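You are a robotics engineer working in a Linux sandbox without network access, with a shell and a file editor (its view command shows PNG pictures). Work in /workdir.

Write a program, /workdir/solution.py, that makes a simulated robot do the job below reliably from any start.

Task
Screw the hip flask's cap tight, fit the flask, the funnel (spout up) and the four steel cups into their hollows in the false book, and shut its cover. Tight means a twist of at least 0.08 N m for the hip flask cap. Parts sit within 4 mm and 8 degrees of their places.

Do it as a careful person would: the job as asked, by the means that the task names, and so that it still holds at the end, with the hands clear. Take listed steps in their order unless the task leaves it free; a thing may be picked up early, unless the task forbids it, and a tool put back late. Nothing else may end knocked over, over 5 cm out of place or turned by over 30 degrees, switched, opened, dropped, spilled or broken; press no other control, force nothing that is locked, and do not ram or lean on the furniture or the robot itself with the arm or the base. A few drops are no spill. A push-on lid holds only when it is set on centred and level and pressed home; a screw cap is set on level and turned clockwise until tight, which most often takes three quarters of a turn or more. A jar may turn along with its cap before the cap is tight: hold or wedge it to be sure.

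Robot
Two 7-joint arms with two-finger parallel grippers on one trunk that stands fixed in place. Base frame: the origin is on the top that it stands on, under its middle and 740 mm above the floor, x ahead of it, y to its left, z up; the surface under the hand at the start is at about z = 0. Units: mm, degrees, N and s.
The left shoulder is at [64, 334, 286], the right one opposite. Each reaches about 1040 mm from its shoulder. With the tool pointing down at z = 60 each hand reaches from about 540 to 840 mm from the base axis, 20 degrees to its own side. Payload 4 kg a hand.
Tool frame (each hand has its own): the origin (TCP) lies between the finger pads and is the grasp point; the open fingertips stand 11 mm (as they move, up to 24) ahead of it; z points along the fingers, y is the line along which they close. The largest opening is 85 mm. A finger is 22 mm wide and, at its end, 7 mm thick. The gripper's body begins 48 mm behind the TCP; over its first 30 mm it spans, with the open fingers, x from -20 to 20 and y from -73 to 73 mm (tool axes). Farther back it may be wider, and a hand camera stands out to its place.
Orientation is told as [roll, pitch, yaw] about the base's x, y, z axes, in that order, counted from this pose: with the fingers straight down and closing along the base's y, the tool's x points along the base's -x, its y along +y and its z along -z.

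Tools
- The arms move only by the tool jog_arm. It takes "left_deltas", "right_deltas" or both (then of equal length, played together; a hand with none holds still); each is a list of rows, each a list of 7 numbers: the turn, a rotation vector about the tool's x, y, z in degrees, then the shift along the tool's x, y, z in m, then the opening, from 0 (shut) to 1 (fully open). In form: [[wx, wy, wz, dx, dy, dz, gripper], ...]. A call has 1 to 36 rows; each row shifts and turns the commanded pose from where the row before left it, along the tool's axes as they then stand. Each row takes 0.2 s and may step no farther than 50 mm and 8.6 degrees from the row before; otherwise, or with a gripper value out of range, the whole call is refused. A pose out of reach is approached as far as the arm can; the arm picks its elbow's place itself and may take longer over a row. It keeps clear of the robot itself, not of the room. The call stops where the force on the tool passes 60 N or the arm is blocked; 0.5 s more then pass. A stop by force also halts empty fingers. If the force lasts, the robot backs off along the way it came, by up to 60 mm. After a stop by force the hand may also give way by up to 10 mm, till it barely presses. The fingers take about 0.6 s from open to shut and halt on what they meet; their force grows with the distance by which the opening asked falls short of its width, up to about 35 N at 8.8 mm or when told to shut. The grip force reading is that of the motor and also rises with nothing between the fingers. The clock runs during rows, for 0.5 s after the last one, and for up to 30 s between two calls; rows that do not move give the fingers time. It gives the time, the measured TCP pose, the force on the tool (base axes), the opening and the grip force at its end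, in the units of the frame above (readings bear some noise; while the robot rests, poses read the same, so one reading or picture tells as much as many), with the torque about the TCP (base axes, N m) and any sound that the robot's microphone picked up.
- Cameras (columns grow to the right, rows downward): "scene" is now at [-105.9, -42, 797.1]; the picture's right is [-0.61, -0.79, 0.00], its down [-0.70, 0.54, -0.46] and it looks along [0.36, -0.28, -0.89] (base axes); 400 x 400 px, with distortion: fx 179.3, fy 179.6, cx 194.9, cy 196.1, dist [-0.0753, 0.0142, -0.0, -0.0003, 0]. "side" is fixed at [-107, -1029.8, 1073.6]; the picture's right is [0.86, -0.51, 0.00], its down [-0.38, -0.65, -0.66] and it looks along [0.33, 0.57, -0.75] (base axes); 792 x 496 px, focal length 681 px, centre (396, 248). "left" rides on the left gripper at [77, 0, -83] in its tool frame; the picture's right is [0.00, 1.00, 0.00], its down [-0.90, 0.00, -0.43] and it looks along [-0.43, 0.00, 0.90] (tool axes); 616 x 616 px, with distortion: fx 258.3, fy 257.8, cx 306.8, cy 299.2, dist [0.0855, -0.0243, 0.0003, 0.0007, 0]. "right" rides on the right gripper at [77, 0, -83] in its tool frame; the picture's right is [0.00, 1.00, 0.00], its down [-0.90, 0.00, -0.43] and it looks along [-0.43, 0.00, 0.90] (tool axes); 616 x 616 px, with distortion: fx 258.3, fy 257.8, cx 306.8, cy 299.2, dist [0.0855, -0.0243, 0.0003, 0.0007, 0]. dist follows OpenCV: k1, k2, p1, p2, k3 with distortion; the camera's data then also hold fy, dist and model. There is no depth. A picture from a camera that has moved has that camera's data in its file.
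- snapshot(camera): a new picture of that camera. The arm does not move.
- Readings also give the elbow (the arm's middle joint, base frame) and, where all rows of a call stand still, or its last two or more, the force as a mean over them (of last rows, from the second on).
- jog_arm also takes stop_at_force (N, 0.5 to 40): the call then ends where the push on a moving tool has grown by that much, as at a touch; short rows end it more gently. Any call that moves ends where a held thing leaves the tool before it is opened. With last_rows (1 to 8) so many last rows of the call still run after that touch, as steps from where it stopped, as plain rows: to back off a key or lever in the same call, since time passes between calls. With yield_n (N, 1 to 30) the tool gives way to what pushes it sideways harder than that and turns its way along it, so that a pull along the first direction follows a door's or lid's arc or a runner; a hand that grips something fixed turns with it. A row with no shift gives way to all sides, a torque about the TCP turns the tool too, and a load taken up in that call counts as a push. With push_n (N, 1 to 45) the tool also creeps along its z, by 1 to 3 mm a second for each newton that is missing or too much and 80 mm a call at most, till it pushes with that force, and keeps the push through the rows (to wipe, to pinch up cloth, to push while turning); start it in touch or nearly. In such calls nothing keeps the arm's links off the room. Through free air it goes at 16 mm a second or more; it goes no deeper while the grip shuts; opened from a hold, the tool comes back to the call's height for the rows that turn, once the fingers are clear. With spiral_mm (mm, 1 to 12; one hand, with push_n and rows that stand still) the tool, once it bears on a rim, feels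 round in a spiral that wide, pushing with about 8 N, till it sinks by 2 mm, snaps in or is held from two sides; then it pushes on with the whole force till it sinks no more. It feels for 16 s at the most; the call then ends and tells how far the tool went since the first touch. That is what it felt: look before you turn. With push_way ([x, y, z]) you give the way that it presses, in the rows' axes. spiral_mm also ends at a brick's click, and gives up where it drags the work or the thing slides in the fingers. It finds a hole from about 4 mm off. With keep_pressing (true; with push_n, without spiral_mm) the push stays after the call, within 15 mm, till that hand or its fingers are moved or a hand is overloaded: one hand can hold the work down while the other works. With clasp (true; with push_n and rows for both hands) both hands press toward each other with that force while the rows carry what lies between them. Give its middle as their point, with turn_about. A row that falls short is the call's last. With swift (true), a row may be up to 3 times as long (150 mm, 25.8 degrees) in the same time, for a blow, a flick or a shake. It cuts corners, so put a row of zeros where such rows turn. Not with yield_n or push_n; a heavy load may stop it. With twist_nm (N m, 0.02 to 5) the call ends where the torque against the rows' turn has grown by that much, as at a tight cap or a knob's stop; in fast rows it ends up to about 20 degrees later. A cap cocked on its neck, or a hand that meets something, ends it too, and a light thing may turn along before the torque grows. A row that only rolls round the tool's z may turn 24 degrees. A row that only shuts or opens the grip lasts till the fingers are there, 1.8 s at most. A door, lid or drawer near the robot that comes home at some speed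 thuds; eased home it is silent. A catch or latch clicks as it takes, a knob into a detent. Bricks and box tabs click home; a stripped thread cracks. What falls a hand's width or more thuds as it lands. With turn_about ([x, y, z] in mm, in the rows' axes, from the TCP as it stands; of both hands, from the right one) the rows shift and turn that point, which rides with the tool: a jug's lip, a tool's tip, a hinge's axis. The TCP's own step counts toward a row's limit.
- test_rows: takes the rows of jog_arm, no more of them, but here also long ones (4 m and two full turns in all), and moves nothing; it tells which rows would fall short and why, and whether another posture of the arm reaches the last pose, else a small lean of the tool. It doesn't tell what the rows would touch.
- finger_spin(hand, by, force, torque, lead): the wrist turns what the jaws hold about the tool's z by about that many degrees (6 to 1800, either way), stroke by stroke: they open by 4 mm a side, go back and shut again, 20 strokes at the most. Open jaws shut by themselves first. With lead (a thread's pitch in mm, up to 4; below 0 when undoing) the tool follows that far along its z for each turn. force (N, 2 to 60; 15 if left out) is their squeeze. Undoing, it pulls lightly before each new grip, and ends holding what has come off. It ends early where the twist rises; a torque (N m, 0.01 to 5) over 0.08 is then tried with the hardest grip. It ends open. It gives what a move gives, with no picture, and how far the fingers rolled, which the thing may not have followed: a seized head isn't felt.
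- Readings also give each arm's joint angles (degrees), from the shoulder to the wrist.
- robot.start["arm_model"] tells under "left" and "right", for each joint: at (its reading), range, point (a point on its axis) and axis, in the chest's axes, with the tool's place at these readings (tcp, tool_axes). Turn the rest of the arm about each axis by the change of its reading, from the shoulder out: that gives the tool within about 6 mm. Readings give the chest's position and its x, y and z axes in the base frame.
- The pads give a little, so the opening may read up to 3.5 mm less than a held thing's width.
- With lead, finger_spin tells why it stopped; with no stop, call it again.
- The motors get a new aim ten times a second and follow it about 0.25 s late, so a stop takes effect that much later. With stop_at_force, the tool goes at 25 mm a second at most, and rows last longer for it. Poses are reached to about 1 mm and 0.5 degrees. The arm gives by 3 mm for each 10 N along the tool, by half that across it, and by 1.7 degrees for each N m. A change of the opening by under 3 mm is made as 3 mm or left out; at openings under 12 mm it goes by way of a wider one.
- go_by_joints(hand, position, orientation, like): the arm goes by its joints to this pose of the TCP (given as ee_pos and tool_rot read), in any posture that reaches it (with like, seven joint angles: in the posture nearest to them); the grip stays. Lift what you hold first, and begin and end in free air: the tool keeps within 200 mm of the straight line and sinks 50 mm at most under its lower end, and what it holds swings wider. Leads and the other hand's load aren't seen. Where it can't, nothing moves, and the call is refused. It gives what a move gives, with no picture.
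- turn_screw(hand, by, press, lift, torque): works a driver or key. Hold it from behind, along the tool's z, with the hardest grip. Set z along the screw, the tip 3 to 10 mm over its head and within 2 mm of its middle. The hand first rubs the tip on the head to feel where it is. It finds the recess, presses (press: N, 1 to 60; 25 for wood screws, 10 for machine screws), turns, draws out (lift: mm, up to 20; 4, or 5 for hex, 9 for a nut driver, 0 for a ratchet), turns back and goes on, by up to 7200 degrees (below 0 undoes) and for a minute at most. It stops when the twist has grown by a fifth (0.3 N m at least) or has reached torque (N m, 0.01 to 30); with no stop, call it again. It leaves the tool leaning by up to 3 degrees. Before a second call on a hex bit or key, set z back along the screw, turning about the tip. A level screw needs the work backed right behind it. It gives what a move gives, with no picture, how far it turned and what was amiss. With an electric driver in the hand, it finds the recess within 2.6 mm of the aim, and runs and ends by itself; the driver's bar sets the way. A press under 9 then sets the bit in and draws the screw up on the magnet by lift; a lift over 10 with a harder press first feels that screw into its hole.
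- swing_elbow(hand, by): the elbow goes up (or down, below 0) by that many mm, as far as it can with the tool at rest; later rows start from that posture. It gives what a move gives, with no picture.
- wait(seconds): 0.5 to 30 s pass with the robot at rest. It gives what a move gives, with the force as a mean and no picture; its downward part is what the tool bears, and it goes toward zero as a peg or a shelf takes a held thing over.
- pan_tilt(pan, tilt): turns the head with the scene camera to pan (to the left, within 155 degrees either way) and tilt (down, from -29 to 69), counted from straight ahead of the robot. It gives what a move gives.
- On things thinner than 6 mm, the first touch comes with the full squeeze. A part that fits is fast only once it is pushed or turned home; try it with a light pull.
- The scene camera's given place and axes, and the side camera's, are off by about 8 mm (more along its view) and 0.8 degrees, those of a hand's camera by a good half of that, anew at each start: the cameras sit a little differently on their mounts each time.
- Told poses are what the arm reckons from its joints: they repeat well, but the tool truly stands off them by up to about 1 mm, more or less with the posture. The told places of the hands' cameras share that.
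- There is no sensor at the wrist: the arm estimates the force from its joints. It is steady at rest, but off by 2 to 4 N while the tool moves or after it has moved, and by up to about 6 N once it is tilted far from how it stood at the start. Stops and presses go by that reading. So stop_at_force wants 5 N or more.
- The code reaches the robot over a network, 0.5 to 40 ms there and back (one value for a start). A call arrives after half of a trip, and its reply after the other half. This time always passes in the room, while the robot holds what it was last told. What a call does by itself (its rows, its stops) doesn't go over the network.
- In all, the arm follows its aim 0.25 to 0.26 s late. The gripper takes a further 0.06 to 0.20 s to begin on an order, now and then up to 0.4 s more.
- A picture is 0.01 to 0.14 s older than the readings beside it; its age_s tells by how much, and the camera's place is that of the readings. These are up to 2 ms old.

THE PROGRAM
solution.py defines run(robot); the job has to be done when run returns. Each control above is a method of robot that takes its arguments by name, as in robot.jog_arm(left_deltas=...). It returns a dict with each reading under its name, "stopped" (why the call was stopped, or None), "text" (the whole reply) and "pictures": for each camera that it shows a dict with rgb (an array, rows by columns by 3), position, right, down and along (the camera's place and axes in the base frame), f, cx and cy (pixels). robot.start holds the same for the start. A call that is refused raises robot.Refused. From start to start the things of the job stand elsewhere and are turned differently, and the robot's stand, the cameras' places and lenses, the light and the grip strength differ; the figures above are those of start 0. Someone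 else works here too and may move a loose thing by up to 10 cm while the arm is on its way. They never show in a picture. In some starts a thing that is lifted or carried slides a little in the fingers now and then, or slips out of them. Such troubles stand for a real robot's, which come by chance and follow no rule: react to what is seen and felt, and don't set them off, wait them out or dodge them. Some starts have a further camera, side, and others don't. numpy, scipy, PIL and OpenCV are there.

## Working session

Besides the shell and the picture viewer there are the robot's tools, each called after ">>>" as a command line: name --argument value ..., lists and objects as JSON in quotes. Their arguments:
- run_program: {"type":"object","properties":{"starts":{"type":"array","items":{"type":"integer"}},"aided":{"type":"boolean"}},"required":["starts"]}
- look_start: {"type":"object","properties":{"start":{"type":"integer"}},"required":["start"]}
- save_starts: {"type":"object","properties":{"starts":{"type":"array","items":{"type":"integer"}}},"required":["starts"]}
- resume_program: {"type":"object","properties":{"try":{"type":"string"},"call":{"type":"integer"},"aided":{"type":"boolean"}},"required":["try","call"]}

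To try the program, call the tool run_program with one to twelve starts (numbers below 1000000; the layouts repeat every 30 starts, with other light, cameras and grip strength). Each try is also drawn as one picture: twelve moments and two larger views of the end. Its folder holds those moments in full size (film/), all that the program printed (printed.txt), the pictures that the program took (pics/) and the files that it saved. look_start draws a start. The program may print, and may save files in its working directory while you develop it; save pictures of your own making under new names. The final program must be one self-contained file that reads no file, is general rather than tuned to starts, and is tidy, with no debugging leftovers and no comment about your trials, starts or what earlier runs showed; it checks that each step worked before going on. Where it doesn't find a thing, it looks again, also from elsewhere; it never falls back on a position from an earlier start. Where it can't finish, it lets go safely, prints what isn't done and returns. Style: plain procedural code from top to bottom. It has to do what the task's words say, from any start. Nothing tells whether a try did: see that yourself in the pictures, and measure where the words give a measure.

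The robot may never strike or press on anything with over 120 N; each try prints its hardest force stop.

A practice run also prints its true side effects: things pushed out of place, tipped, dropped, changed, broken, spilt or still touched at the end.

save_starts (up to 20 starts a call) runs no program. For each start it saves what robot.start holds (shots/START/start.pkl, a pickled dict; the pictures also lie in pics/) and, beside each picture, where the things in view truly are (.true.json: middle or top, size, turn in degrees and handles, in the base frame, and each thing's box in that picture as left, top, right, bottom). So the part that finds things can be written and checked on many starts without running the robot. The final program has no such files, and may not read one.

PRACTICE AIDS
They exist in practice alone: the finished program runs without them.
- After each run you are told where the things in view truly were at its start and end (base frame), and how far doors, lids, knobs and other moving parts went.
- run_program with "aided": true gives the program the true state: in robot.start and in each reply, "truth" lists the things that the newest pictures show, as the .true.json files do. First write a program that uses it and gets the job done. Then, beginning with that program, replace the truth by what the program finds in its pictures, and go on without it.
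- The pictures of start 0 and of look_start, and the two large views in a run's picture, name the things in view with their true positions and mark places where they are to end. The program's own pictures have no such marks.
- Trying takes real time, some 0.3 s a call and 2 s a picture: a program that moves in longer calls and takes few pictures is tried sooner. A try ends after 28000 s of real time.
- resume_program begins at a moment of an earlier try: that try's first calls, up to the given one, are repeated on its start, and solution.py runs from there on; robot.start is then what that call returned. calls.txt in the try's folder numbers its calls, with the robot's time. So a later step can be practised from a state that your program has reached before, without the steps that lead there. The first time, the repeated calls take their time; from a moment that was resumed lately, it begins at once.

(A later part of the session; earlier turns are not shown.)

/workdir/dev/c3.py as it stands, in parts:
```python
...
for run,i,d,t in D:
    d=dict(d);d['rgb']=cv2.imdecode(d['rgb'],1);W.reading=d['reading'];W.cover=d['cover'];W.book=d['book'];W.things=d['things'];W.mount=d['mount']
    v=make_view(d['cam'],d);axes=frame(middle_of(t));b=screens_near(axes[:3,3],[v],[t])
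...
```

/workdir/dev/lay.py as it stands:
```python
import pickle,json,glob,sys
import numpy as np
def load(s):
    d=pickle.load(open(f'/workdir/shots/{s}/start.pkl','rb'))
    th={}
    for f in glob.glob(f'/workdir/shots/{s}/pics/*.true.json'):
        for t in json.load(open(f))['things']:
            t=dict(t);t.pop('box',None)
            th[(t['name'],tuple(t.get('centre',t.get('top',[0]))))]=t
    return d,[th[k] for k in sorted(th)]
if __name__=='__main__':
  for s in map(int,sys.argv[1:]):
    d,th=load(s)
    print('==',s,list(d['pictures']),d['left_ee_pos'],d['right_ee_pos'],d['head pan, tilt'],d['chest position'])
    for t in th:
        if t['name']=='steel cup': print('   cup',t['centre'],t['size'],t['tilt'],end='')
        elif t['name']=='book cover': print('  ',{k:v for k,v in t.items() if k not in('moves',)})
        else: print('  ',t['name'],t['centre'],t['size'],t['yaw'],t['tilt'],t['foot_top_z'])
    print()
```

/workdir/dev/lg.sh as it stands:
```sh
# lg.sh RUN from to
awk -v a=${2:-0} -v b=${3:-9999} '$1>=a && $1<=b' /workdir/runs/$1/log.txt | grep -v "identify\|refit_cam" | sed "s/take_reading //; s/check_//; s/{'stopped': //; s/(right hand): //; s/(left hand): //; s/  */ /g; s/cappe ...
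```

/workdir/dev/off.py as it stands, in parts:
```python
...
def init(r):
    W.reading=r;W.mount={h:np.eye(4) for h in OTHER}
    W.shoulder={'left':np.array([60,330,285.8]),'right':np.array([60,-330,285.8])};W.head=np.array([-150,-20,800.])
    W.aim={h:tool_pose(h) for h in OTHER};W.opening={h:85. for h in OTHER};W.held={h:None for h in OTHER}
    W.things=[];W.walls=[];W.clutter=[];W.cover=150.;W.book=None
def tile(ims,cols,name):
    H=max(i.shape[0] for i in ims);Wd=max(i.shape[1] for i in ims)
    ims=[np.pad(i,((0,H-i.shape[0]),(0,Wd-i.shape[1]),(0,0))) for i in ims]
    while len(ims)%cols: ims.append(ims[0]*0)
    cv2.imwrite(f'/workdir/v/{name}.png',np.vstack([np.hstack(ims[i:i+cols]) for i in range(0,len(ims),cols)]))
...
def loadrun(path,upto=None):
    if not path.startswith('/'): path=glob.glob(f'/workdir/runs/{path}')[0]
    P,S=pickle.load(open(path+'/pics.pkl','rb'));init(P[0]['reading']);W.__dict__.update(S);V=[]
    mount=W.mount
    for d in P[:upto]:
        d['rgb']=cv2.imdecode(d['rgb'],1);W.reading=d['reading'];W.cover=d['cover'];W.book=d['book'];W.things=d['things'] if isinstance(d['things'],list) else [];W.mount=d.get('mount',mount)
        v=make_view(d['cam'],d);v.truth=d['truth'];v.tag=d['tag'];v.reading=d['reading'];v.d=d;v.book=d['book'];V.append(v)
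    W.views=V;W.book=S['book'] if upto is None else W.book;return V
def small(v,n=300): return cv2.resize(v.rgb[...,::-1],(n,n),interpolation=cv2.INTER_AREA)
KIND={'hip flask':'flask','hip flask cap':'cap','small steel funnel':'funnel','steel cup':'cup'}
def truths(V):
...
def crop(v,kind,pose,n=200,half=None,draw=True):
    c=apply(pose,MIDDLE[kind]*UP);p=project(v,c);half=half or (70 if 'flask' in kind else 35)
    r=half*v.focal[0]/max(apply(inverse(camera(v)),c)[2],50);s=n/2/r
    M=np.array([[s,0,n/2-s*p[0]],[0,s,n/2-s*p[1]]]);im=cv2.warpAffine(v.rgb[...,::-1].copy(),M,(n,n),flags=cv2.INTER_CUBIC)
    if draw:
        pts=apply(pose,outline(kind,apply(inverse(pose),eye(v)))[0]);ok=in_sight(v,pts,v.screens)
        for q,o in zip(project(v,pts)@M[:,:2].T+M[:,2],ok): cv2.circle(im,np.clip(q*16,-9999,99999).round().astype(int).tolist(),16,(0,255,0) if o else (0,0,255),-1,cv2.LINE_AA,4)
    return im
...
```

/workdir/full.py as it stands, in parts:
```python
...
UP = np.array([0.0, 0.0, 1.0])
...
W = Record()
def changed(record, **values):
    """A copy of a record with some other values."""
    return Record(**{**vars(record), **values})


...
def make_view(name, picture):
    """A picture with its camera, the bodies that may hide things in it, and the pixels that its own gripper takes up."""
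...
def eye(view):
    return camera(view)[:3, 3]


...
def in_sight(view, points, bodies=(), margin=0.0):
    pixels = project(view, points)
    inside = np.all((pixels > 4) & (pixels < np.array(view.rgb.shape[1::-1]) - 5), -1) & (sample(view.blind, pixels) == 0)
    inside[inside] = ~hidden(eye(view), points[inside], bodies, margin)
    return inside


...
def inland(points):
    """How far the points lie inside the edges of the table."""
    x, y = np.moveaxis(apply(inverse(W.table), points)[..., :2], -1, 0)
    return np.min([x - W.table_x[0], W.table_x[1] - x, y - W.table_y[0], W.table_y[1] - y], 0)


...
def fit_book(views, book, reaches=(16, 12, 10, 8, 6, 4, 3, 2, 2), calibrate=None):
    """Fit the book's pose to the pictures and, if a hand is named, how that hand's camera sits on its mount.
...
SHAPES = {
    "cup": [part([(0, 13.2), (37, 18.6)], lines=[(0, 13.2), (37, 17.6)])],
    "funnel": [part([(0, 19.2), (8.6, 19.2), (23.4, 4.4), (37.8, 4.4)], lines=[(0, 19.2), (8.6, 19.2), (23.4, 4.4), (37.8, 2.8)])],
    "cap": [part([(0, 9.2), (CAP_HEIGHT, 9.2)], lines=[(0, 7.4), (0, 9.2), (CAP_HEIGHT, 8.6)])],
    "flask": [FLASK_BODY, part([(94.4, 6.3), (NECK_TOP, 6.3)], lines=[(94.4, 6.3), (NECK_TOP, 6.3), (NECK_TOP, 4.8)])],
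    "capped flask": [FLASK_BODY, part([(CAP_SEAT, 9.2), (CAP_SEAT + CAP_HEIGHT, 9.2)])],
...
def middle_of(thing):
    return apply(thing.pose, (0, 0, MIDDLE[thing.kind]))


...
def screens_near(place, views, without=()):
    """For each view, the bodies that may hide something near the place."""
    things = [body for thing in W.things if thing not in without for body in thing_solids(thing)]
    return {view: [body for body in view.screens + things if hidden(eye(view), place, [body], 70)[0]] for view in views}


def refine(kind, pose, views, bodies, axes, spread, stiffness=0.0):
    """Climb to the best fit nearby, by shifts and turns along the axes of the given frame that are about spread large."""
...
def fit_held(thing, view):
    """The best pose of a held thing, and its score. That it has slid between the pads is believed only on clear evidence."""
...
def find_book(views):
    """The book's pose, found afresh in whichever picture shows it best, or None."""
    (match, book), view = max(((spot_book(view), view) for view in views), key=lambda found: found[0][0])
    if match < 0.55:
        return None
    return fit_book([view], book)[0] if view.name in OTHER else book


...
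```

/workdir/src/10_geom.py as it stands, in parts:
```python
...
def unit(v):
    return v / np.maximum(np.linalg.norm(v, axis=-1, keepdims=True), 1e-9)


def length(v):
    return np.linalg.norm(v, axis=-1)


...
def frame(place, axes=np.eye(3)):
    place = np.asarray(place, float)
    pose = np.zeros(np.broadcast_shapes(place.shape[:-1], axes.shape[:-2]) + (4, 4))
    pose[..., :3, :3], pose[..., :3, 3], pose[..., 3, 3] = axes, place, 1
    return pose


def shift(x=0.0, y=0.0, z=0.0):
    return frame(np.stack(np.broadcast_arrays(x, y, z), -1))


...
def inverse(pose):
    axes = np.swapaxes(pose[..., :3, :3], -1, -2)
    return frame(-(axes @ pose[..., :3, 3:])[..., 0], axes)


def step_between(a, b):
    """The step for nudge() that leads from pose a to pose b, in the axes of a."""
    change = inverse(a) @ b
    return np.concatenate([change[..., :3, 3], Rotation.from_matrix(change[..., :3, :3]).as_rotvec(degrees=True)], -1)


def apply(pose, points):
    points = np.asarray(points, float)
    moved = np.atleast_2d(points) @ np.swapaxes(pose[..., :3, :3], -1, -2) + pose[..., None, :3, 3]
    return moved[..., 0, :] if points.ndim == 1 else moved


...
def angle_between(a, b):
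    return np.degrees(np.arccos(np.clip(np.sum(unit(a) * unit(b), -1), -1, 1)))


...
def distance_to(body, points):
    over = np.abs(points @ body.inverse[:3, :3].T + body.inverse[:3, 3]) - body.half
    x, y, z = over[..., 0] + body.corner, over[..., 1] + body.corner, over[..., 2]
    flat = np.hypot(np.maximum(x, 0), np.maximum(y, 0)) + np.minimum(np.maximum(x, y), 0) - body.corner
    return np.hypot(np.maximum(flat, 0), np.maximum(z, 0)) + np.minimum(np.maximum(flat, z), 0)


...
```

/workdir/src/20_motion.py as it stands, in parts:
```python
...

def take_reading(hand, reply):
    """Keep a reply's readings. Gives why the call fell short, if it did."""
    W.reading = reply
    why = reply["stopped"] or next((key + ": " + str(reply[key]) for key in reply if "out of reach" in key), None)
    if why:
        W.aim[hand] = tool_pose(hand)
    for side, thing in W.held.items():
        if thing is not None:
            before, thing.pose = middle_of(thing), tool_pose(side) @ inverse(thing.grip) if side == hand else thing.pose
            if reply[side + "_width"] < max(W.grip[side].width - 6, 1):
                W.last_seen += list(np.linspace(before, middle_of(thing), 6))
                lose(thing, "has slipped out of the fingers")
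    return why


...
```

```bash
cd /workdir/dev && sed -i "s/W.things=d\['things'\];/W.things=[changed(u) for u in d['things'] if u is not t];t=changed(t);/" c3.py && python3 c3.py
```

```text
/033_start83 52 [-0.9  8.4  0. ]
/033_start84 49 [-2.7 -1.8  0. ]
034_start104 52 [2.  2.2 0. ]
/034_start93 96 [2.7 1.9 0. ]
/034_start93 97 [3.2 1.8 0. ]
/034_start93 102 [2.8 0.6 0. ]
one 142 [0.89 1.69 3.37 8.45] score [0.46 0.52 0.64] bias 0.08 1.22 moved [0.81 2.27 7.41]
two 142 [0.95 2.07 2.66 9.23] score [0.44 0.53 0.61] bias -0.51 1.18 moved [0.97 2.3  8.19]
two2 142 [0.87 1.95 2.96 8.37] score [0.49 0.56 0.63] bias -0.28 1.21 moved [0.93 2.05 7.33]
out 142 [1.45 2.77 3.63 8.34] score [0.39 0.48 0.57] bias -0.65 1.57 moved [1.42 2.57 7.33]
in 142 [0.87 1.74 2.25 8.81] score [0.43 0.48 0.62] bias -0.0 1.13 moved [0.79 2.21 7.78]
```

View /workdir/v/a.png

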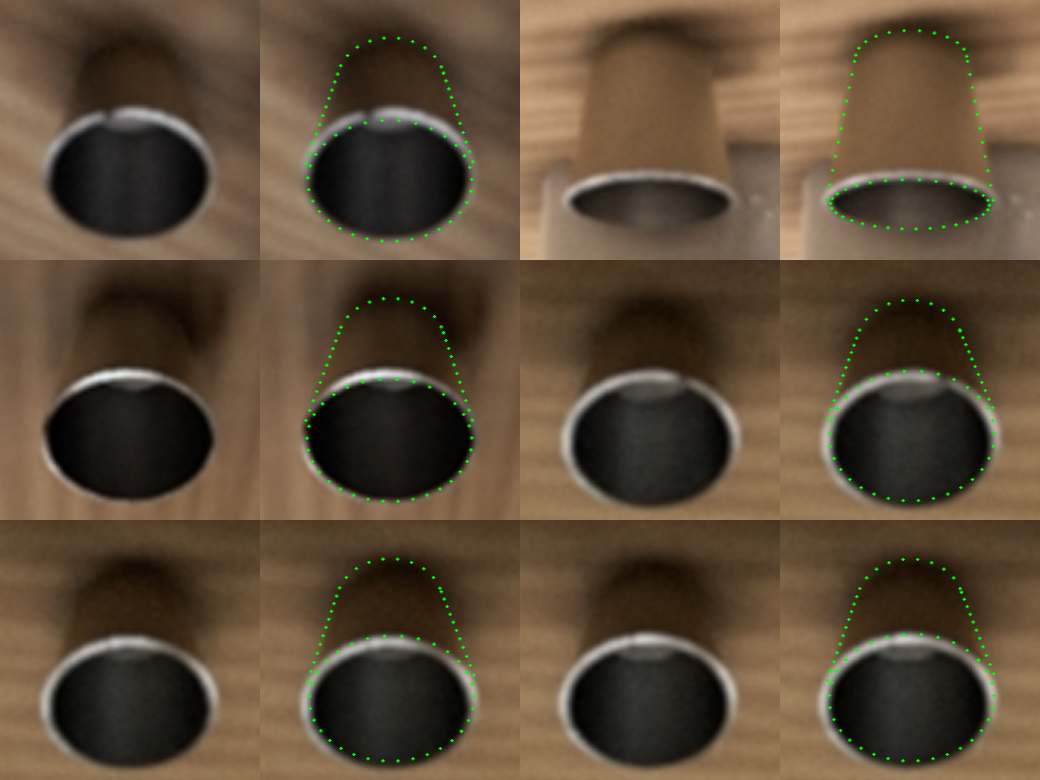

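```bash
cd /workdir/dev && cat > c4.py <<'E'
from off import *
import sys
which=sys.argv[1]
D=pickle.load(open(f'cups_{which}.pkl','rb'))[::1 if which=='rest' else 2]
init(D[0][2]['reading'])
VAR={'one':[(0,13.2),(37,17.6)],'two2':[(0,13.2),(37,17.1),(37,18.4)],'in':[(0,13.2),(37,16.9)],'in36':[(0,13.2),(36.3,17.0)],'inout':[(0,13.2),(36.5,17.0),(35.5,18.5)],'inout2':[(0,13.2),(37,17.0),(35,18.4)]}
E={k:[] for k in VAR}
for run,i,d,t in D:
    d=dict(d);d['rgb']=cv2.imdecode(d['rgb'],1);W.reading=d['reading'];W.cover=d['cover'];W.book=d['book'];W.things=[changed(u) for u in d['things'] if u is not t];t=changed(t);W.mount=d['mount']
    v=make_view(d['cam'],d);axes=frame(middle_of(t));b=screens_near(axes[:3,3],[v],[t])
    X=[x for x in d['truth'] if x['name']=='steel cup']
    if not X: continue
    x=min(X,key=lambda x:length(axes[:3,3]-x['centre']))
    if length(axes[:3,3]-x['centre'])>(6 if which=='rest' else 20): continue
    for k,l in VAR.items():
        SHAPES['cup'][0].lines=l
        p,s=refine('cup',t.pose,[v],b,axes,(2.5,2.5,0,0,0,0),0.004) if which=='rest' else fit_held(t,v)
        e=apply(p,18.5*UP)-x['centre'];fw=unit((axes[:3,3]-eye(v))*(1,1,0))
        E[k].append((length(e[:2]),s,e@fw,e[2],abs(angle_between(p[:3,2],UP)-x['tilt'])))
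np.set_printoptions(precision=2)
for k,e in E.items():
    e=np.array(e);print(which,k,len(e),np.percentile(e[:,0],[50,90,98,100]),'score',np.percentile(e[:,1],[0,5,50]),'bias',e[:,2].mean().round(2),e[:,2].std().round(2),'z',e[:,3].mean().round(2),e[:,3].std().round(2),'tilt',np.percentile(e[:,4],[50,90,100]))
E
(python3 c4.py rest > c4r.txt & python3 c4.py held; wait; cat c4r.txt)
```

```text
held one 202 [ 0.86  1.85  6.57 17.7 ] score [0.37 0.47 0.61] bias 0.22 1.86 z -0.29 0.79 tilt [0.57 1.76 3.55]
held two2 202 [0.89 1.77 6.25 8.25] score [0.35 0.44 0.56] bias 0.21 1.46 z -0.31 0.86 tilt [0.72 1.58 4.2 ]
held in 202 [0.86 1.7  6.55 8.32] score [0.37 0.47 0.61] bias 0.04 1.42 z 0.28 1.27 tilt [0.93 2.07 5.28]
held in36 202 [0.88 1.96 7.22 9.88] score [0.28 0.4  0.56] bias -0.07 1.78 z 0.67 1.77 tilt [ 0.94  2.53 18.7 ]
held inout 202 [0.88 1.95 5.25 8.03] score [0.33 0.42 0.57] bias -0.01 1.53 z 0.62 1.86 tilt [0.76 2.1  7.34]
held inout2 202 [0.86 1.61 6.34 8.22] score [0.38 0.43 0.55] bias 0.04 1.43 z 0.26 1.17 tilt [0.71 1.71 5.26]
rest one 142 [0.89 1.69 3.37 8.45] score [0.46 0.52 0.64] bias 0.08 1.22 z 0.5 0.0 tilt [0. 0. 0.]
rest two2 142 [0.87 1.95 2.96 8.37] score [0.49 0.56 0.63] bias -0.28 1.21 z 0.5 0.0 tilt [0. 0. 0.]
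rest in 142 [0.87 1.74 2.25 8.81] score [0.43 0.48 0.62] bias -0.0 1.13 z 0.5 0.0 tilt [0. 0. 0.]
rest in36 142 [0.94 2.27 4.92 8.33] score [0.33 0.38 0.57] bias 0.31 1.54 z 0.5 0.0 tilt [0. 0. 0.]
rest inout 142 [0.84 1.93 6.7  8.87] score [0.47 0.51 0.62] bias 0.45 1.75 z 0.5 0.0 tilt [0. 0. 0.]
rest inout2 142 [0.82 1.67 2.46 9.11] score [0.47 0.53 0.64] bias 0.05 1.15 z 0.5 0.0 tilt [0. 0. 0.]
```

```bash
cd /workdir/dev && python3 - <<'E'
s=open('c4.py').read()
s=s.replace("[::1 if which=='rest' else 2]","")
a=s.index('VAR=');b=s.index('\n',a)
s=s[:a]+"ims=[];VAR={'one':[(0,13.2),(37,17.6)],'mid':[(0,13.2),(37,17.2)]}"+s[b:]
s=s.replace("np.set_printoptions(precision=2)","""        if k=='mid' and length(e[:2])>3.5 and which=='held' and len(ims)<15: ims.append(crop(v,'cup',p,200,38));print(run,i,e,round(s,2),round(angle_between(p[:3,2],UP)),x['tilt'])
if ims: tile(ims,5,'a')
np.set_printoptions(precision=2)""")
open('c5.py','w').write(s)
E
(python3 c5.py rest > c4r.txt & python3 c5.py held; wait; cat c4r.txt)
```

```text
/033_start83 53 [ 0.   7.8 -2.1] 0.42 3 1
/033_start83 54 [-2.4  7.6 -1.7] 0.39 4 5
/033_start83 55 [-2.9  7.8 -2.1] 0.43 1 5
/033_start83 56 [-2.2  7.  -2.9] 0.51 1 3
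/033_start83 57 [-2.1  7.3 -3.1] 0.47 1 4
/033_start83 58 [-2.4  6.7 -2.9] 0.48 2 4
/033_start83 59 [-2.6  6.2 -3.1] 0.53 0 2
/033_start83 60 [-5.5 18.1  2.5] 0.45 3 1
/033_start83 61 [-3.9  3.2 -5.3] 0.71 4 2
/033_start83 62 [  3.2  -8.3 -12.7] 0.43 10 3
/033_start83 63 [-3.7 -0.  -7.2] 0.54 4 1
/033_start84 50 [-3.7 -1.8  0. ] 0.52 0 0
held one 403 [ 0.82  1.89  6.96 17.7 ] score [0.37 0.47 0.6 ] bias 0.22 1.91 z -0.24 0.74 tilt [0.58 1.77 3.55]
held mid 403 [ 0.85  1.78  6.66 18.87] score [0.37 0.48 0.62] bias 0.2 1.67 z 0.04 1.17 tilt [0.69 1.76 6.8 ]
rest one 142 [0.89 1.69 3.37 8.45] score [0.46 0.52 0.64] bias 0.08 1.22 z 0.5 0.0 tilt [0. 0. 0.]
rest mid 142 [0.82 1.64 2.13 8.69] score [0.45 0.53 0.65] bias 0.06 1.1 z 0.5 0.0 tilt [0. 0. 0.]
```

View /workdir/v/a.png

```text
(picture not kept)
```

```bash
cd /workdir && grep -n "refit_cam" runs/033_start83/log.txt | cut -c1-120; grep -n -B8 -A32 "pic53" runs/033_start83/log.txt | grep -v identify | sed "s/take_reading //; s/check_//; s/{'stopped': //; s/  */ /g" | cut -c1-150
```

```text
4:19.3 refit_camera right [-6.4  2.1  3.7 -0.1 -0.   0.9] 
7:64.8 refit_camera right [-6.6  2.   3.8 -0.2  0.   0.9] 
80:371.7 refit_camera right [-6.2  2.2  3.5 -0.1 -0.1  0.9] 
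114:499.9 refit_camera left [ -1.5 -13.2 -12.3  -1.3   1.1  -0.3] 
111-490.2 go_by_joints left -> 493.1
112-493.1 go_by_joints left -> 497.0
113-497.0 go_by_joints left -> 499.9
114-499.9 refit_camera left [ -1.5 -13.2 -12.3 -1.3 1.1 -0.3] 
115-503.0 go_by_joints left -> 505.5
116-505.5 go_by_joints left -> 508.1
117-508.1 resting cup [0.58, 0.58] err[-0.9 8.5 0.5] tilt 0/0 
118-516.7 take left cup tilt -15 w 36.9
119:518.6 held 0.47 w36.9 [ 1.4 -0.1 2.7 -2. ] err[-0.3 7.4 -2.9] tilt 3/1 pic53 
120-518.6 go_by_joints left -> 521.8
121-521.8 go_by_joints left -> 523.8
122-523.8 go_by_joints left -> 526.6
123-526.6 held 0.37 w36.9 [0.8 0.5 2.6 1.3] err[-2.1 7.5 -2.1] tilt 3/5 pic54 
124-529.7 held 0.45 w36.9 [ 1. -0.3 2.8 0.8] err[-3. 7.6 -2.6] tilt 1/5 pic55 
125-534.5 left [462.3, -290.9, 66.3] 'row 5 (left hand): FORCE'} 
126-540.3 left [462.0, -289.8, 66.2] 'row 5 (left hand): FORCE'} 
127-544.0 left [462.2, -291.1, 66.2] 'row 5 (left hand): FORCE'} 
128-544.9 held 0.51 w36.9 [ 1. -0.3 2.3 0.2] err[-2.2 7. -2.9] tilt 1/3 pic56 
129-546.4 held 0.47 w36.9 [ 1.1 -0.2 2.8 0.3] err[-2.1 7.3 -3.1] tilt 1/4 pic57 
130-549.6 left [462.5, -290.8, 66.2] 'row 5 (left hand): FORCE'} 
131-556.0 left [463.2, -290.6, 65.6] 'row 6 (left hand): FORCE'} 
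132-562.1 left [460.5, -291.3, 65.5] 'row 5 (left hand): FORCE'} 
133-563.2 held 0.46 w36.5 [ 0.4 -0.3 2.3 2.3] err[-2.3 6.6 -3.3] tilt 2/4 pic58 
134-565.0 held 0.51 w36.5 [ 0.4 -0.4 2.4 2.1] err[-2.4 6.1 -3.3] tilt 0/2 pic59 
135-570.5 left [463.1, -287.5, 64.8] 'row 5 (left hand): FORCE'} 
136-576.6 left [461.9, -292.4, 64.8] 'row 6 (left hand): FORCE'} 
137-581.8 left [463.8, -289.0, 64.5] 'row 6 (left hand): FORCE'} 
138-587.9 left [460.5, -288.3, 64.4] 'row 6 (left hand): FORCE'} 
139-593.9 left [464.1, -291.0, 63.9] 'row 6 (left hand): FORCE'} 
140-597.6 left [460.8, -291.6, 63.8] 'row 6 (left hand): FORCE'} 
141-598.7 set_down TROUBLE the cup does not go down into its place [0.41, 0.51]
142-600.3 back_off (3s)
143-600.3 plan_carry cup [ 460 -294 59] left tilt -15 w37 cost 30 cover 150 final False to [ 608 -249 0] 
144-600.3 go_by_joints left -> 603.9
145-603.9 held 0.44 w36.5 [ 6.5 -0.2 -6.3 4.9] err[-5. 16.2 1.3] tilt 3/1 pic60 
146-607.0 held 0.64 w36.5 [-0.1 -0.5 3.1 1.2] err[-4. 4.5 -4.6] tilt 5/2 pic61 
147-609.3 held 0.44 w36.5 [ 5.1 -0.5 -4. 3.2] err[-4.9 12.1 -0.4] tilt 4/3 pic62 
148-611.1 held 0.43 w36.5 [ 7.5 -0.2 -6.7 5.1] err[-6.1 16.6 1.5] tilt 2/1 pic63 
149-618.6 resting cup [0.55, 0.57] err[-4.1 8.1 0.5] tilt 0/0 
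150-618.6 set_down left [ 608 -249 0] (30s)
151-618.6 plan_carry cup [ 610 -257 0] right tilt 0 w37 cost 15 cover 150 final True to [ 461 -293 6] 
```

```bash
cd /workdir && for r in runs/03[1-4]_*; do [ -f $r/log.txt ] && grep refit_cam $r/log.txt | awk -v r=${r#runs/} '{h=$3; $1="";$2="";$3=""; if(!(h in f)) f[h]=$0; l[h]=$0} END{for(h in f) print r,h,f[h],l[h]}'; done | sed 's/  */ /g; s/_start/ /'
```

```text
031 0 right [ 1. -3.2 21. 0.1 -0.7 0. ] [ 1. -3.2 21. 0.1 -0.7 0. ]
031 1 left [ 3.7 0.3 -5.7 0. 0.2 0. ] [ 3.7 0.3 -5.7 0. 0.2 0. ]
031 1 right [-2.9 1. -4.9 -0.1 0.3 0.1] [-3. 0.7 -4.8 -0.1 0.3 0.2]
031 15 left [ 6. -0.4 8.3 0.2 0. 0.2] [ 6. -0.4 8.3 0.2 0. 0.2]
031 15 right [-3.1 4.7 2.4 0.1 0.5 -0.2] [-2.9 4.6 2.3 0.1 0.5 -0.1]
031 28 right [-1.9 3.2 -4.8 0.3 0.2 0. ] [-1.8 3.5 -5.1 0.4 0.2 0. ]
031 29 right [-1.3 -1.5 -3.7 -0.1 0.3 0.2] [-1.3 -1.5 -3.7 -0.1 0.3 0.2]
031 4 right [ 0.9 -1.8 2.1 -0.6 0.1 0.3] [ 0.5 -1.7 2.2 -0.6 0.2 0.3]
031 7 right [-0.1 1.4 -0.1 -0.1 0.2 0.3] [-0.2 1.2 -0.1 -0.2 0.2 0.2]
031 8 right [ 6.3 6.2 -6.7 0.2 0.1 0.3] [ 6.3 6.3 -6.5 0.2 0.1 0.2]
032 17 right [-1.2 -3.1 -6.5 -0.6 -0.1 -0.4] [ 0.9 -2.9 -8. -0.3 -0.4 -0.1]
032 20 right [-3.5 -1.9 7.8 0. 0.3 -0. ] [-3.4 -2. 7.6 0.1 0.3 0.2]
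032 22 right [-0.5 1.8 2.8 0.3 -0.4 0.1] [-0.6 1.2 2.9 0.2 -0.4 0.4]
032 25 left [ 1.9 1.8 2.2 0.1 -0.5 -0.1] [ 1.9 1.8 2.2 0.1 -0.5 -0.1]
032 25 right [ 3.8 -0.2 -11.3 0.3 -0.1 -0.2] [ 2.3 -0.1 -10.9 0.2 0.1 -0.4]
033 62 right [ 0.3 -1.2 -8.2 0.2 0.3 0.1] [-0.1 -1.2 -7.9 0.1 0.3 0. ]
033 66 right [-2.3 5.1 6.5 0.2 -0.4 0.4] [-2.5 5.2 6.6 0.1 -0.4 0.3]
033 70 left [-2.4 1.6 -4.7 0.2 -0.3 -0.5] [-2.4 1.6 -4.7 0.2 -0.3 -0.5]
033 70 right [ 0.6 -1.1 -3.2 0. -0.3 0.4] [ 0.7 -1.3 -3.2 0. -0.3 0.5]
033 71 right [ 0.4 -1.6 -0.1 -0.2 0. -0. ] [-0.1 -1.6 0.3 -0.2 0.1 -0. ] (2s)
033 72 right [ 2.4 1.1 -3.9 0.1 0.1 -0.1] [ 2.4 1.1 -3.9 0.1 0.1 -0.1]
033 76 right [ 2.5 -0.6 -1.9 -0.1 0.1 -0.1] [ 2.2 -1.2 -1.9 -0.2 0.1 0.1]
033 78 right [ 2.9 -1.7 1.1 -0.1 -0.1 -0.6] [ 2.5 -1.6 1.1 -0.2 -0.1 -0.6]
033 79 right [-4.1 0.7 -3.7 -0.3 -0.1 -0. ] [-4.7 0.6 -3.9 -0.3 0. 0.1]
033 81 left [2.5 1.5 9. 0.3 0.1 0.1] [2.5 1.5 9. 0.3 0.1 0.1]
033 81 right [ 0.1 3.7 -2.9 0. -0. 0.3] [-0.5 4.3 -2.9 0.1 0.1 0.2]
033 83 left [ -1.5 -13.2 -12.3 -1.3 1.1 -0.3] [ -1.5 -13.2 -12.3 -1.3 1.1 -0.3]
033 83 right [-6.4 2.1 3.7 -0.1 -0. 0.9] [-6.2 2.2 3.5 -0.1 -0.1 0.9]
033 84 right [-2. -5.3 9.2 0.5 -0.1 -0.6] [-3.2 -6.1 8.6 0.5 0. -0.2]
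033 86 right [ 3.2 0.3 7.3 0.5 -0.7 0.5] [ 3.3 0.7 7.2 0.6 -0.7 0.4]
034 104 left [ 2.9 0.3 5.5 0.4 -0.5 0. ] [ 2.7 0.5 5.4 0.5 -0.5 0. ]
034 104 right [ 4.8 -2.3 3. 0.1 -0.4 -0.1] [ 4.8 -2.3 3. 0.1 -0.4 -0.1]
034 107 right [ 5.9 -2.7 0.9 -0. 0. 0. ] [ 6.2 -2.7 0.8 0. -0.2 -0. ]
034 110 right [ 4.8 2.3 -0.8 0.7 -0.1 0.7] [ 4.8 2.3 -0.8 0.7 -0.1 0.7]
034 112 right [-0.8 -5.5 4.2 0.1 0.4 -0.2] [-0.8 -5.5 4.2 0.1 0.4 -0.2]
034 115 right [-0.5 -1.1 -5.2 -0.1 0.2 0.1] [-0.5 -1.1 -5.2 -0.1 0.2 0.1]
034 117 left [ 0.5 -4.3 -3.2 0.4 0.1 -0.1] [ 0.5 -4.3 -3.2 0.4 0.1 -0.1]
034 117 right [-2.9 1.7 3. -0.1 -0.1 0.2] [-2.9 1.7 3. -0.1 -0.1 0.2]
034 62 right [ 0. -1.4 -8. 0.1 0.3 0.1] [-0. -1.2 -7.9 0.1 0.3 0. ]
034 72 right [ 2.8 0.7 -4. 0.1 -0. 0. ] [ 2.8 0.7 -4. 0.1 -0. 0. ]
034 90 right [ 0.9 -2.3 -5.2 0. -0.1 -0.2] [ 1.1 -2.7 -5.8 0. -0.2 0. ]
034 93 right [-2.7 -0.8 0.4 -0.2 0. -0.1] [-2.7 -0.8 0.4 -0.2 0. -0.1]
034 94 right [ 0.4 -0.8 -2.2 0.2 -0.3 0.3] [ 0.4 -0.8 -2.2 0.2 -0.3 0.3]
034 99 right [ 1. 2.4 5.1 -0.4 -0. 0.1] [ 1. 2.4 5.1 -0.4 -0. 0.1]
```

```bash
cd /workdir/dev && cat > i3.py <<'E'
from off import *
V=loadrun('033_start83',53)
U=[(i,v) for i,v in enumerate(V) if v.name=='left' and i>5]
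for i,v in U: print(i,v.tag,np.int32(eye(v)-W.book[:3,3]),v.tool[:3,1].round(2),v.tool[:3,2].round(2),v.book[:2,3],[t['centre'] for t in v.truth if t['name'].endswith('book')],fit_book([v],W.book,(2,))[1:])
views=[v for i,v in U if 'calibrate' in v.tag]
b0=views[0].book
for depth in (0,20,-20):
    W.mount['left']=shift(z=depth)
    r=fit_book(views,b0,calibrate='left');print(depth,r[0][:2,3],r[1:],step_between(np.eye(4),W.mount['left']),[round(fit_book([v],r[0],(2,))[2],2) for v in views])
    W.mount['left']=shift(z=depth);b=find_book(views);print(None if b is None else b[:2,3])
    r=fit_book(views,b,calibrate='left');print(depth,r[0][:2,3],r[1:],step_between(np.eye(4),W.mount['left']),[round(fit_book([v],r[0],(2,))[2],2) for v in views])
tile([small(v,340) for v in views],3,'a')
E
python3 i3.py
```

```text
49 ['use', 'calibrate', 'look_at', 'look'] [-153   61  252] [-0.3  0.9 -0. ] [-0. -0. -1.] [ 370. -275.] [[373.0, -272.0, 24.0]] (104, 0.5683060109289617)
50 ['use', 'calibrate', 'look_at', 'look'] [ -86 -139  251] [-1.  -0.2  0. ] [-0.  0. -1.] [ 370. -275.] [[373.0, -272.0, 24.0]] (95, 0.5654761904761905)
51 ['use', 'calibrate', 'look_at', 'look'] [124  47 274] [ 0.3 -0.9  0. ] [ 0. -0. -1.] [ 370. -275.] [[373.0, -272.0, 24.0]] (89, 0.4218009478672986)
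52 ['take', 'g', 'check_resting', 'look'] [-172  141  176] [ 1.  -0.3  0. ] [-0.1 -0.2 -1. ] [ 370.1 -275.1] [[373.0, -272.0, 24.0]] (18, 0.16666666666666666)
0 [ 371.4 -271.7] (549, 0.8955954323001631) [  4.1  -1.3 -10.4   0.3   0.2   0.4] [0.91, 0.97, 0.82]
[ 375.4 -267.7]
0 [ 371.4 -271.7] (549, 0.8955954323001631) [  4.1  -1.3 -10.4   0.3   0.2   0.4] [0.91, 0.97, 0.82]
20 [ 366.7 -275.7] (202, 0.3488773747841105) [-1.4  1.2  2.9  0.2  1.1 -0.5] [0.25, 0.4, 0.4]
NoneTraceback (most recent call last):
  File "/workdir/dev/i3.py", line 11, in <module>
    r=fit_book(views,b,calibrate='left');print(depth,r[0][:2,3],r[1:],step_between(np.eye(4),W.mount['left']),[round(fit_book([v],r[0],(2,))[2],2) for v in views])
  File "/workdir/full.py", line 753, in fit_book
    matches = [match_book_edges(view, book, reach) for view in views]
               ~~~~~~~~~~~~~~~~^^^^^^^^^^^^^^^^^^^
  File "/workdir/full.py", line 733, in match_book_edges
    points, brighter = book_edges(apply(inverse(book), eye(view)))
                                        ~~~~~~~^^^^^^
  File "/workdir/full.py", line 94, in inverse
    axes = np.swapaxes(pose[..., :3, :3], -1, -2)
                       ~~~~^^^^^^^^^^^^^
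TypeError: 'NoneType' object is not subscriptable
```

View /workdir/v/a.png

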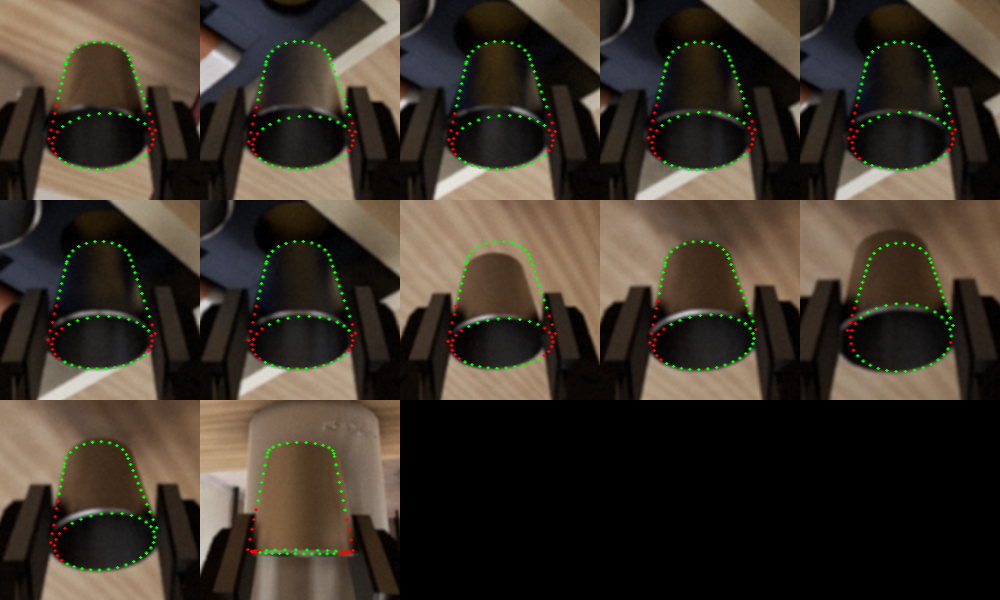

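```bash
cd /workdir && sh dev/lg.sh 034_start90 250 999 170 | head -60; cat runs/034_start90/printed.txt | head -20
```

```text
254.7 right [573.7, -501.6, 159.0] 'the twist at the wrist rose to the torque asked for', 'fingers rolled': '2.0', 'strokes': '2'} 
258.0 take right G tilt 0 w 18.4
261.9 held 0.61 w18.4 [-1.9 1. 0.8 0.1] err[ 0. 0.8 -0.3] tilt 1/0 pic28 
261.9 tighten_cap [(87.0, -75.0), (138.0, -99.0)] (142s)
261.9 PLAN G [ 574 -498 33] right tilt 0 w18.5 cost 111 cover 92 final False to [ 610 -676 0] (9s)
261.9 go_by_joints left -> 275.0
275.0 go_by_joints left -> 277.4
277.4 go_by_joints left -> 280.8
280.8 go_by_joints left -> 284.2
284.2 PLAN G [ 574 -498 33] right tilt 0 w18.5 cost 111 cover 92 final False to [ 610 -676 0] (11s)
294.7 swing_elbow right -> 296.4
296.4 held 0.66 w18.4 [-1.8 1. 0.9 0.1] err[ 0.6 0.9 -0.3] tilt 0/1 pic29 
299.0 held 0.57 w18.4 [-1.9 1.1 0.9 0.3] err[ 0.3 0.9 -0.3] tilt 0/1 pic30 
301.6 right [608.6, -679.2, 123.3] 'row 8 FORCE'} 
305.2 resting G [0.65, 0.65] err[-0.2 0.6 0. ] tilt 0/0 
305.2 set_down right [ 610 -676 0] (28s)
305.2 PLAN G [ 608 -677 0] right tilt 84 w58 cost 55 cover 92 final False to [ 639 -629 9] (2s)
318.1 swing_elbow right -> 320.4
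320.4 resting G [0.66, 0.67] err[-0.2 0.5 0. ] tilt 0/0 
324.9 take right G tilt 84 w 58.0
326.7 held 0.67 w58.0 [0.3 0. 0.3 0.5] err[-0.1 0.7 -0.2] tilt 1/0 pic33 
332.0 held 0.69 w58.0 [-0.2 0.1 0.2 -0.4] err[-1. -0.4 -0.7] tilt 91/91 pic34 
334.6 held 0.68 w58.0 [ 0.2 -0.1 -0. -0.3] err[-0.8 0.4 0.3] tilt 90/90 pic35 
337.2 right [682.1, -605.2, 26.1] 'row 8 FORCE'} 
340.8 resting G [0.74, 0.74] err[-0.4 0.1 -0.2] tilt 90/90 
340.8 set_down right [ 639 -629 9] (19s)
340.8 PLAN G [ 639 -629 9] right tilt -102 w58 cost 28 cover 150 final True to [ 339 -325 16] 
357.8 cover_angle 150.0 0.52 
360.1 swing_cover None 150.0 (19s)
360.1 PLAN G [ 639 -629 9] right tilt -102 w58 cost 11 cover 150 final True to [ 339 -325 16] 
365.6 swing_elbow right -> 367.0
370.9 swing_elbow right -> 372.5
372.5 resting G [0.7, 0.65] err[-0.1 0.3 -0.2] tilt 90/90 
377.0 take right G tilt -102 w 58.0
378.7 held 0.60 w58.0 [-1.5 0.2 -0.4 0.9] err[0.5 1.1 0.7] tilt 91/90 pic40 
386.6 held 0.68 w58.0 [-1.2 0.3 -0.2 0.7] err[-0.3 -0.1 -0.2] tilt 90/90 pic41 
389.2 held 0.62 w58.0 [-1.5 0.4 -0.4 0.6] err[ 0.1 -1.2 0.4] tilt 90/90 pic42 
391.6 right [307.1, -354.7, 43.4] 'row 3 FORCE'} 
395.1 right [308.2, -353.6, 31.9] 'row 6 FORCE'} 
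398.6 set_down right [ 339 -325 16] (28s)
398.6 PLAN funnel [ 262 -544 0] right tilt -45 w8.6 cost 34 cover 91 final True to [ 216 -436 6] 
417.6 cover_angle 91.5 0.55 
419.7 swing_cover None 91.0 (22s)
419.7 PLAN funnel [ 262 -544 0] right tilt -45 w8.6 cost 17 cover 92 final True to [ 216 -436 6] 
427.7 resting funnel [0.75, 0.56] err[-0.8 0. 0. ] tilt 0/0 
434.9 take right funnel tilt -45 w 8.3
436.6 held 0.74 w8.3 [-0.4 0.2 0.9 -0.2] err[-1.9 0. 0. ] tilt 0/0 pic46 
436.6 detour 4 [-26.2 46.3 98.5 -18.6 77.7 -15.1] [ 17.4 34. 134.6 -33.6 54. -9.1] 
436.6 SLIDE funnel [ 80.6 -9.7 272.2 -34.4] down [-0.4 0.1 0.9] w 0.0
440.7 TROUBLE the funnel has slipped out of the fingers [0.73, 0.74]
440.7 set_down TROUBLE the funnel has slipped out of the fingers [0.73, 0.74]
440.7 back_off 
477.3 swing_elbow right -> 478.4
484.7 swing_elbow right -> 486.4
486.4 find_things missing ['funnel'] pics 56 (34s)
494.4 swing_elbow right -> 495.6 MB 335
504.7 swing_elbow right -> 506.9
510.8 sits_in_hollow funnel 0.48 False 
510.8 fit_fallen funnel 0.52 [-63 -21 54] pics 59 (23s)
510.8 PLAN NONE (14s)
At 441 s: the funnel has slipped out of the fingers.
At 511 s: there is no way to move the funnel.
At 511 s: there is no way to move the funnel.
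At 511 s: there is no way to move the funnel.
At 511 s: there is no way to move the funnel.
At 511 s: there is no way to move the funnel.
At 511 s: there is no way to move the funnel.
Not done: a cup is not in its hollow; a cup is not in its hollow; a cup is not in its hollow; a cup is not in its hollow; a funnel is not in its hollow; the cover is not shut.
real 979 sim 545.9 MB 336
```

```bash
cd /workdir/dev && cat > i4.py <<'E'
from off import *
V=loadrun('034_start90')
X=[t for v in V[47:] for t in v.truth if 'funnel' in t['name']];x=X[-1];print(x)
c=np.array(x['centre']);print(W.table_y,apply(inverse(W.table),c),inland(c),distance_to(W.walls[0],c))
U=sorted([v for v in V[47:] if in_sight(v,c[None],v.screens)[0]],key=lambda v:length(eye(v)-c))[:3]
print([length(eye(v)-c).round() for v in U])
f=W.book@shift(-63,-21,54-13)
tile([crop(v,'funnel',frame(c-13*UP),260,90,False) for v in U]+[crop(v,'funnel',f,260,70,False) for v in V[-3:]],3,'a')
E
python3 i4.py
```

```text
{'name': 'small steel funnel', 'centre': [827.0, -211.0, 12.0], 'size': [38.0, 38.0, 38.0], 'yaw': 111.0, 'tilt': 37, 'foot_top_z': [-18.0, 43.0]}
(np.float64(-271.1202904883261), np.float64(427.6020574230423)) [735.9 432.4  12. ] -4.769005445530297 5.2309945544698735
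[np.float64(396.0), np.float64(401.0), np.float64(687.0)]
```

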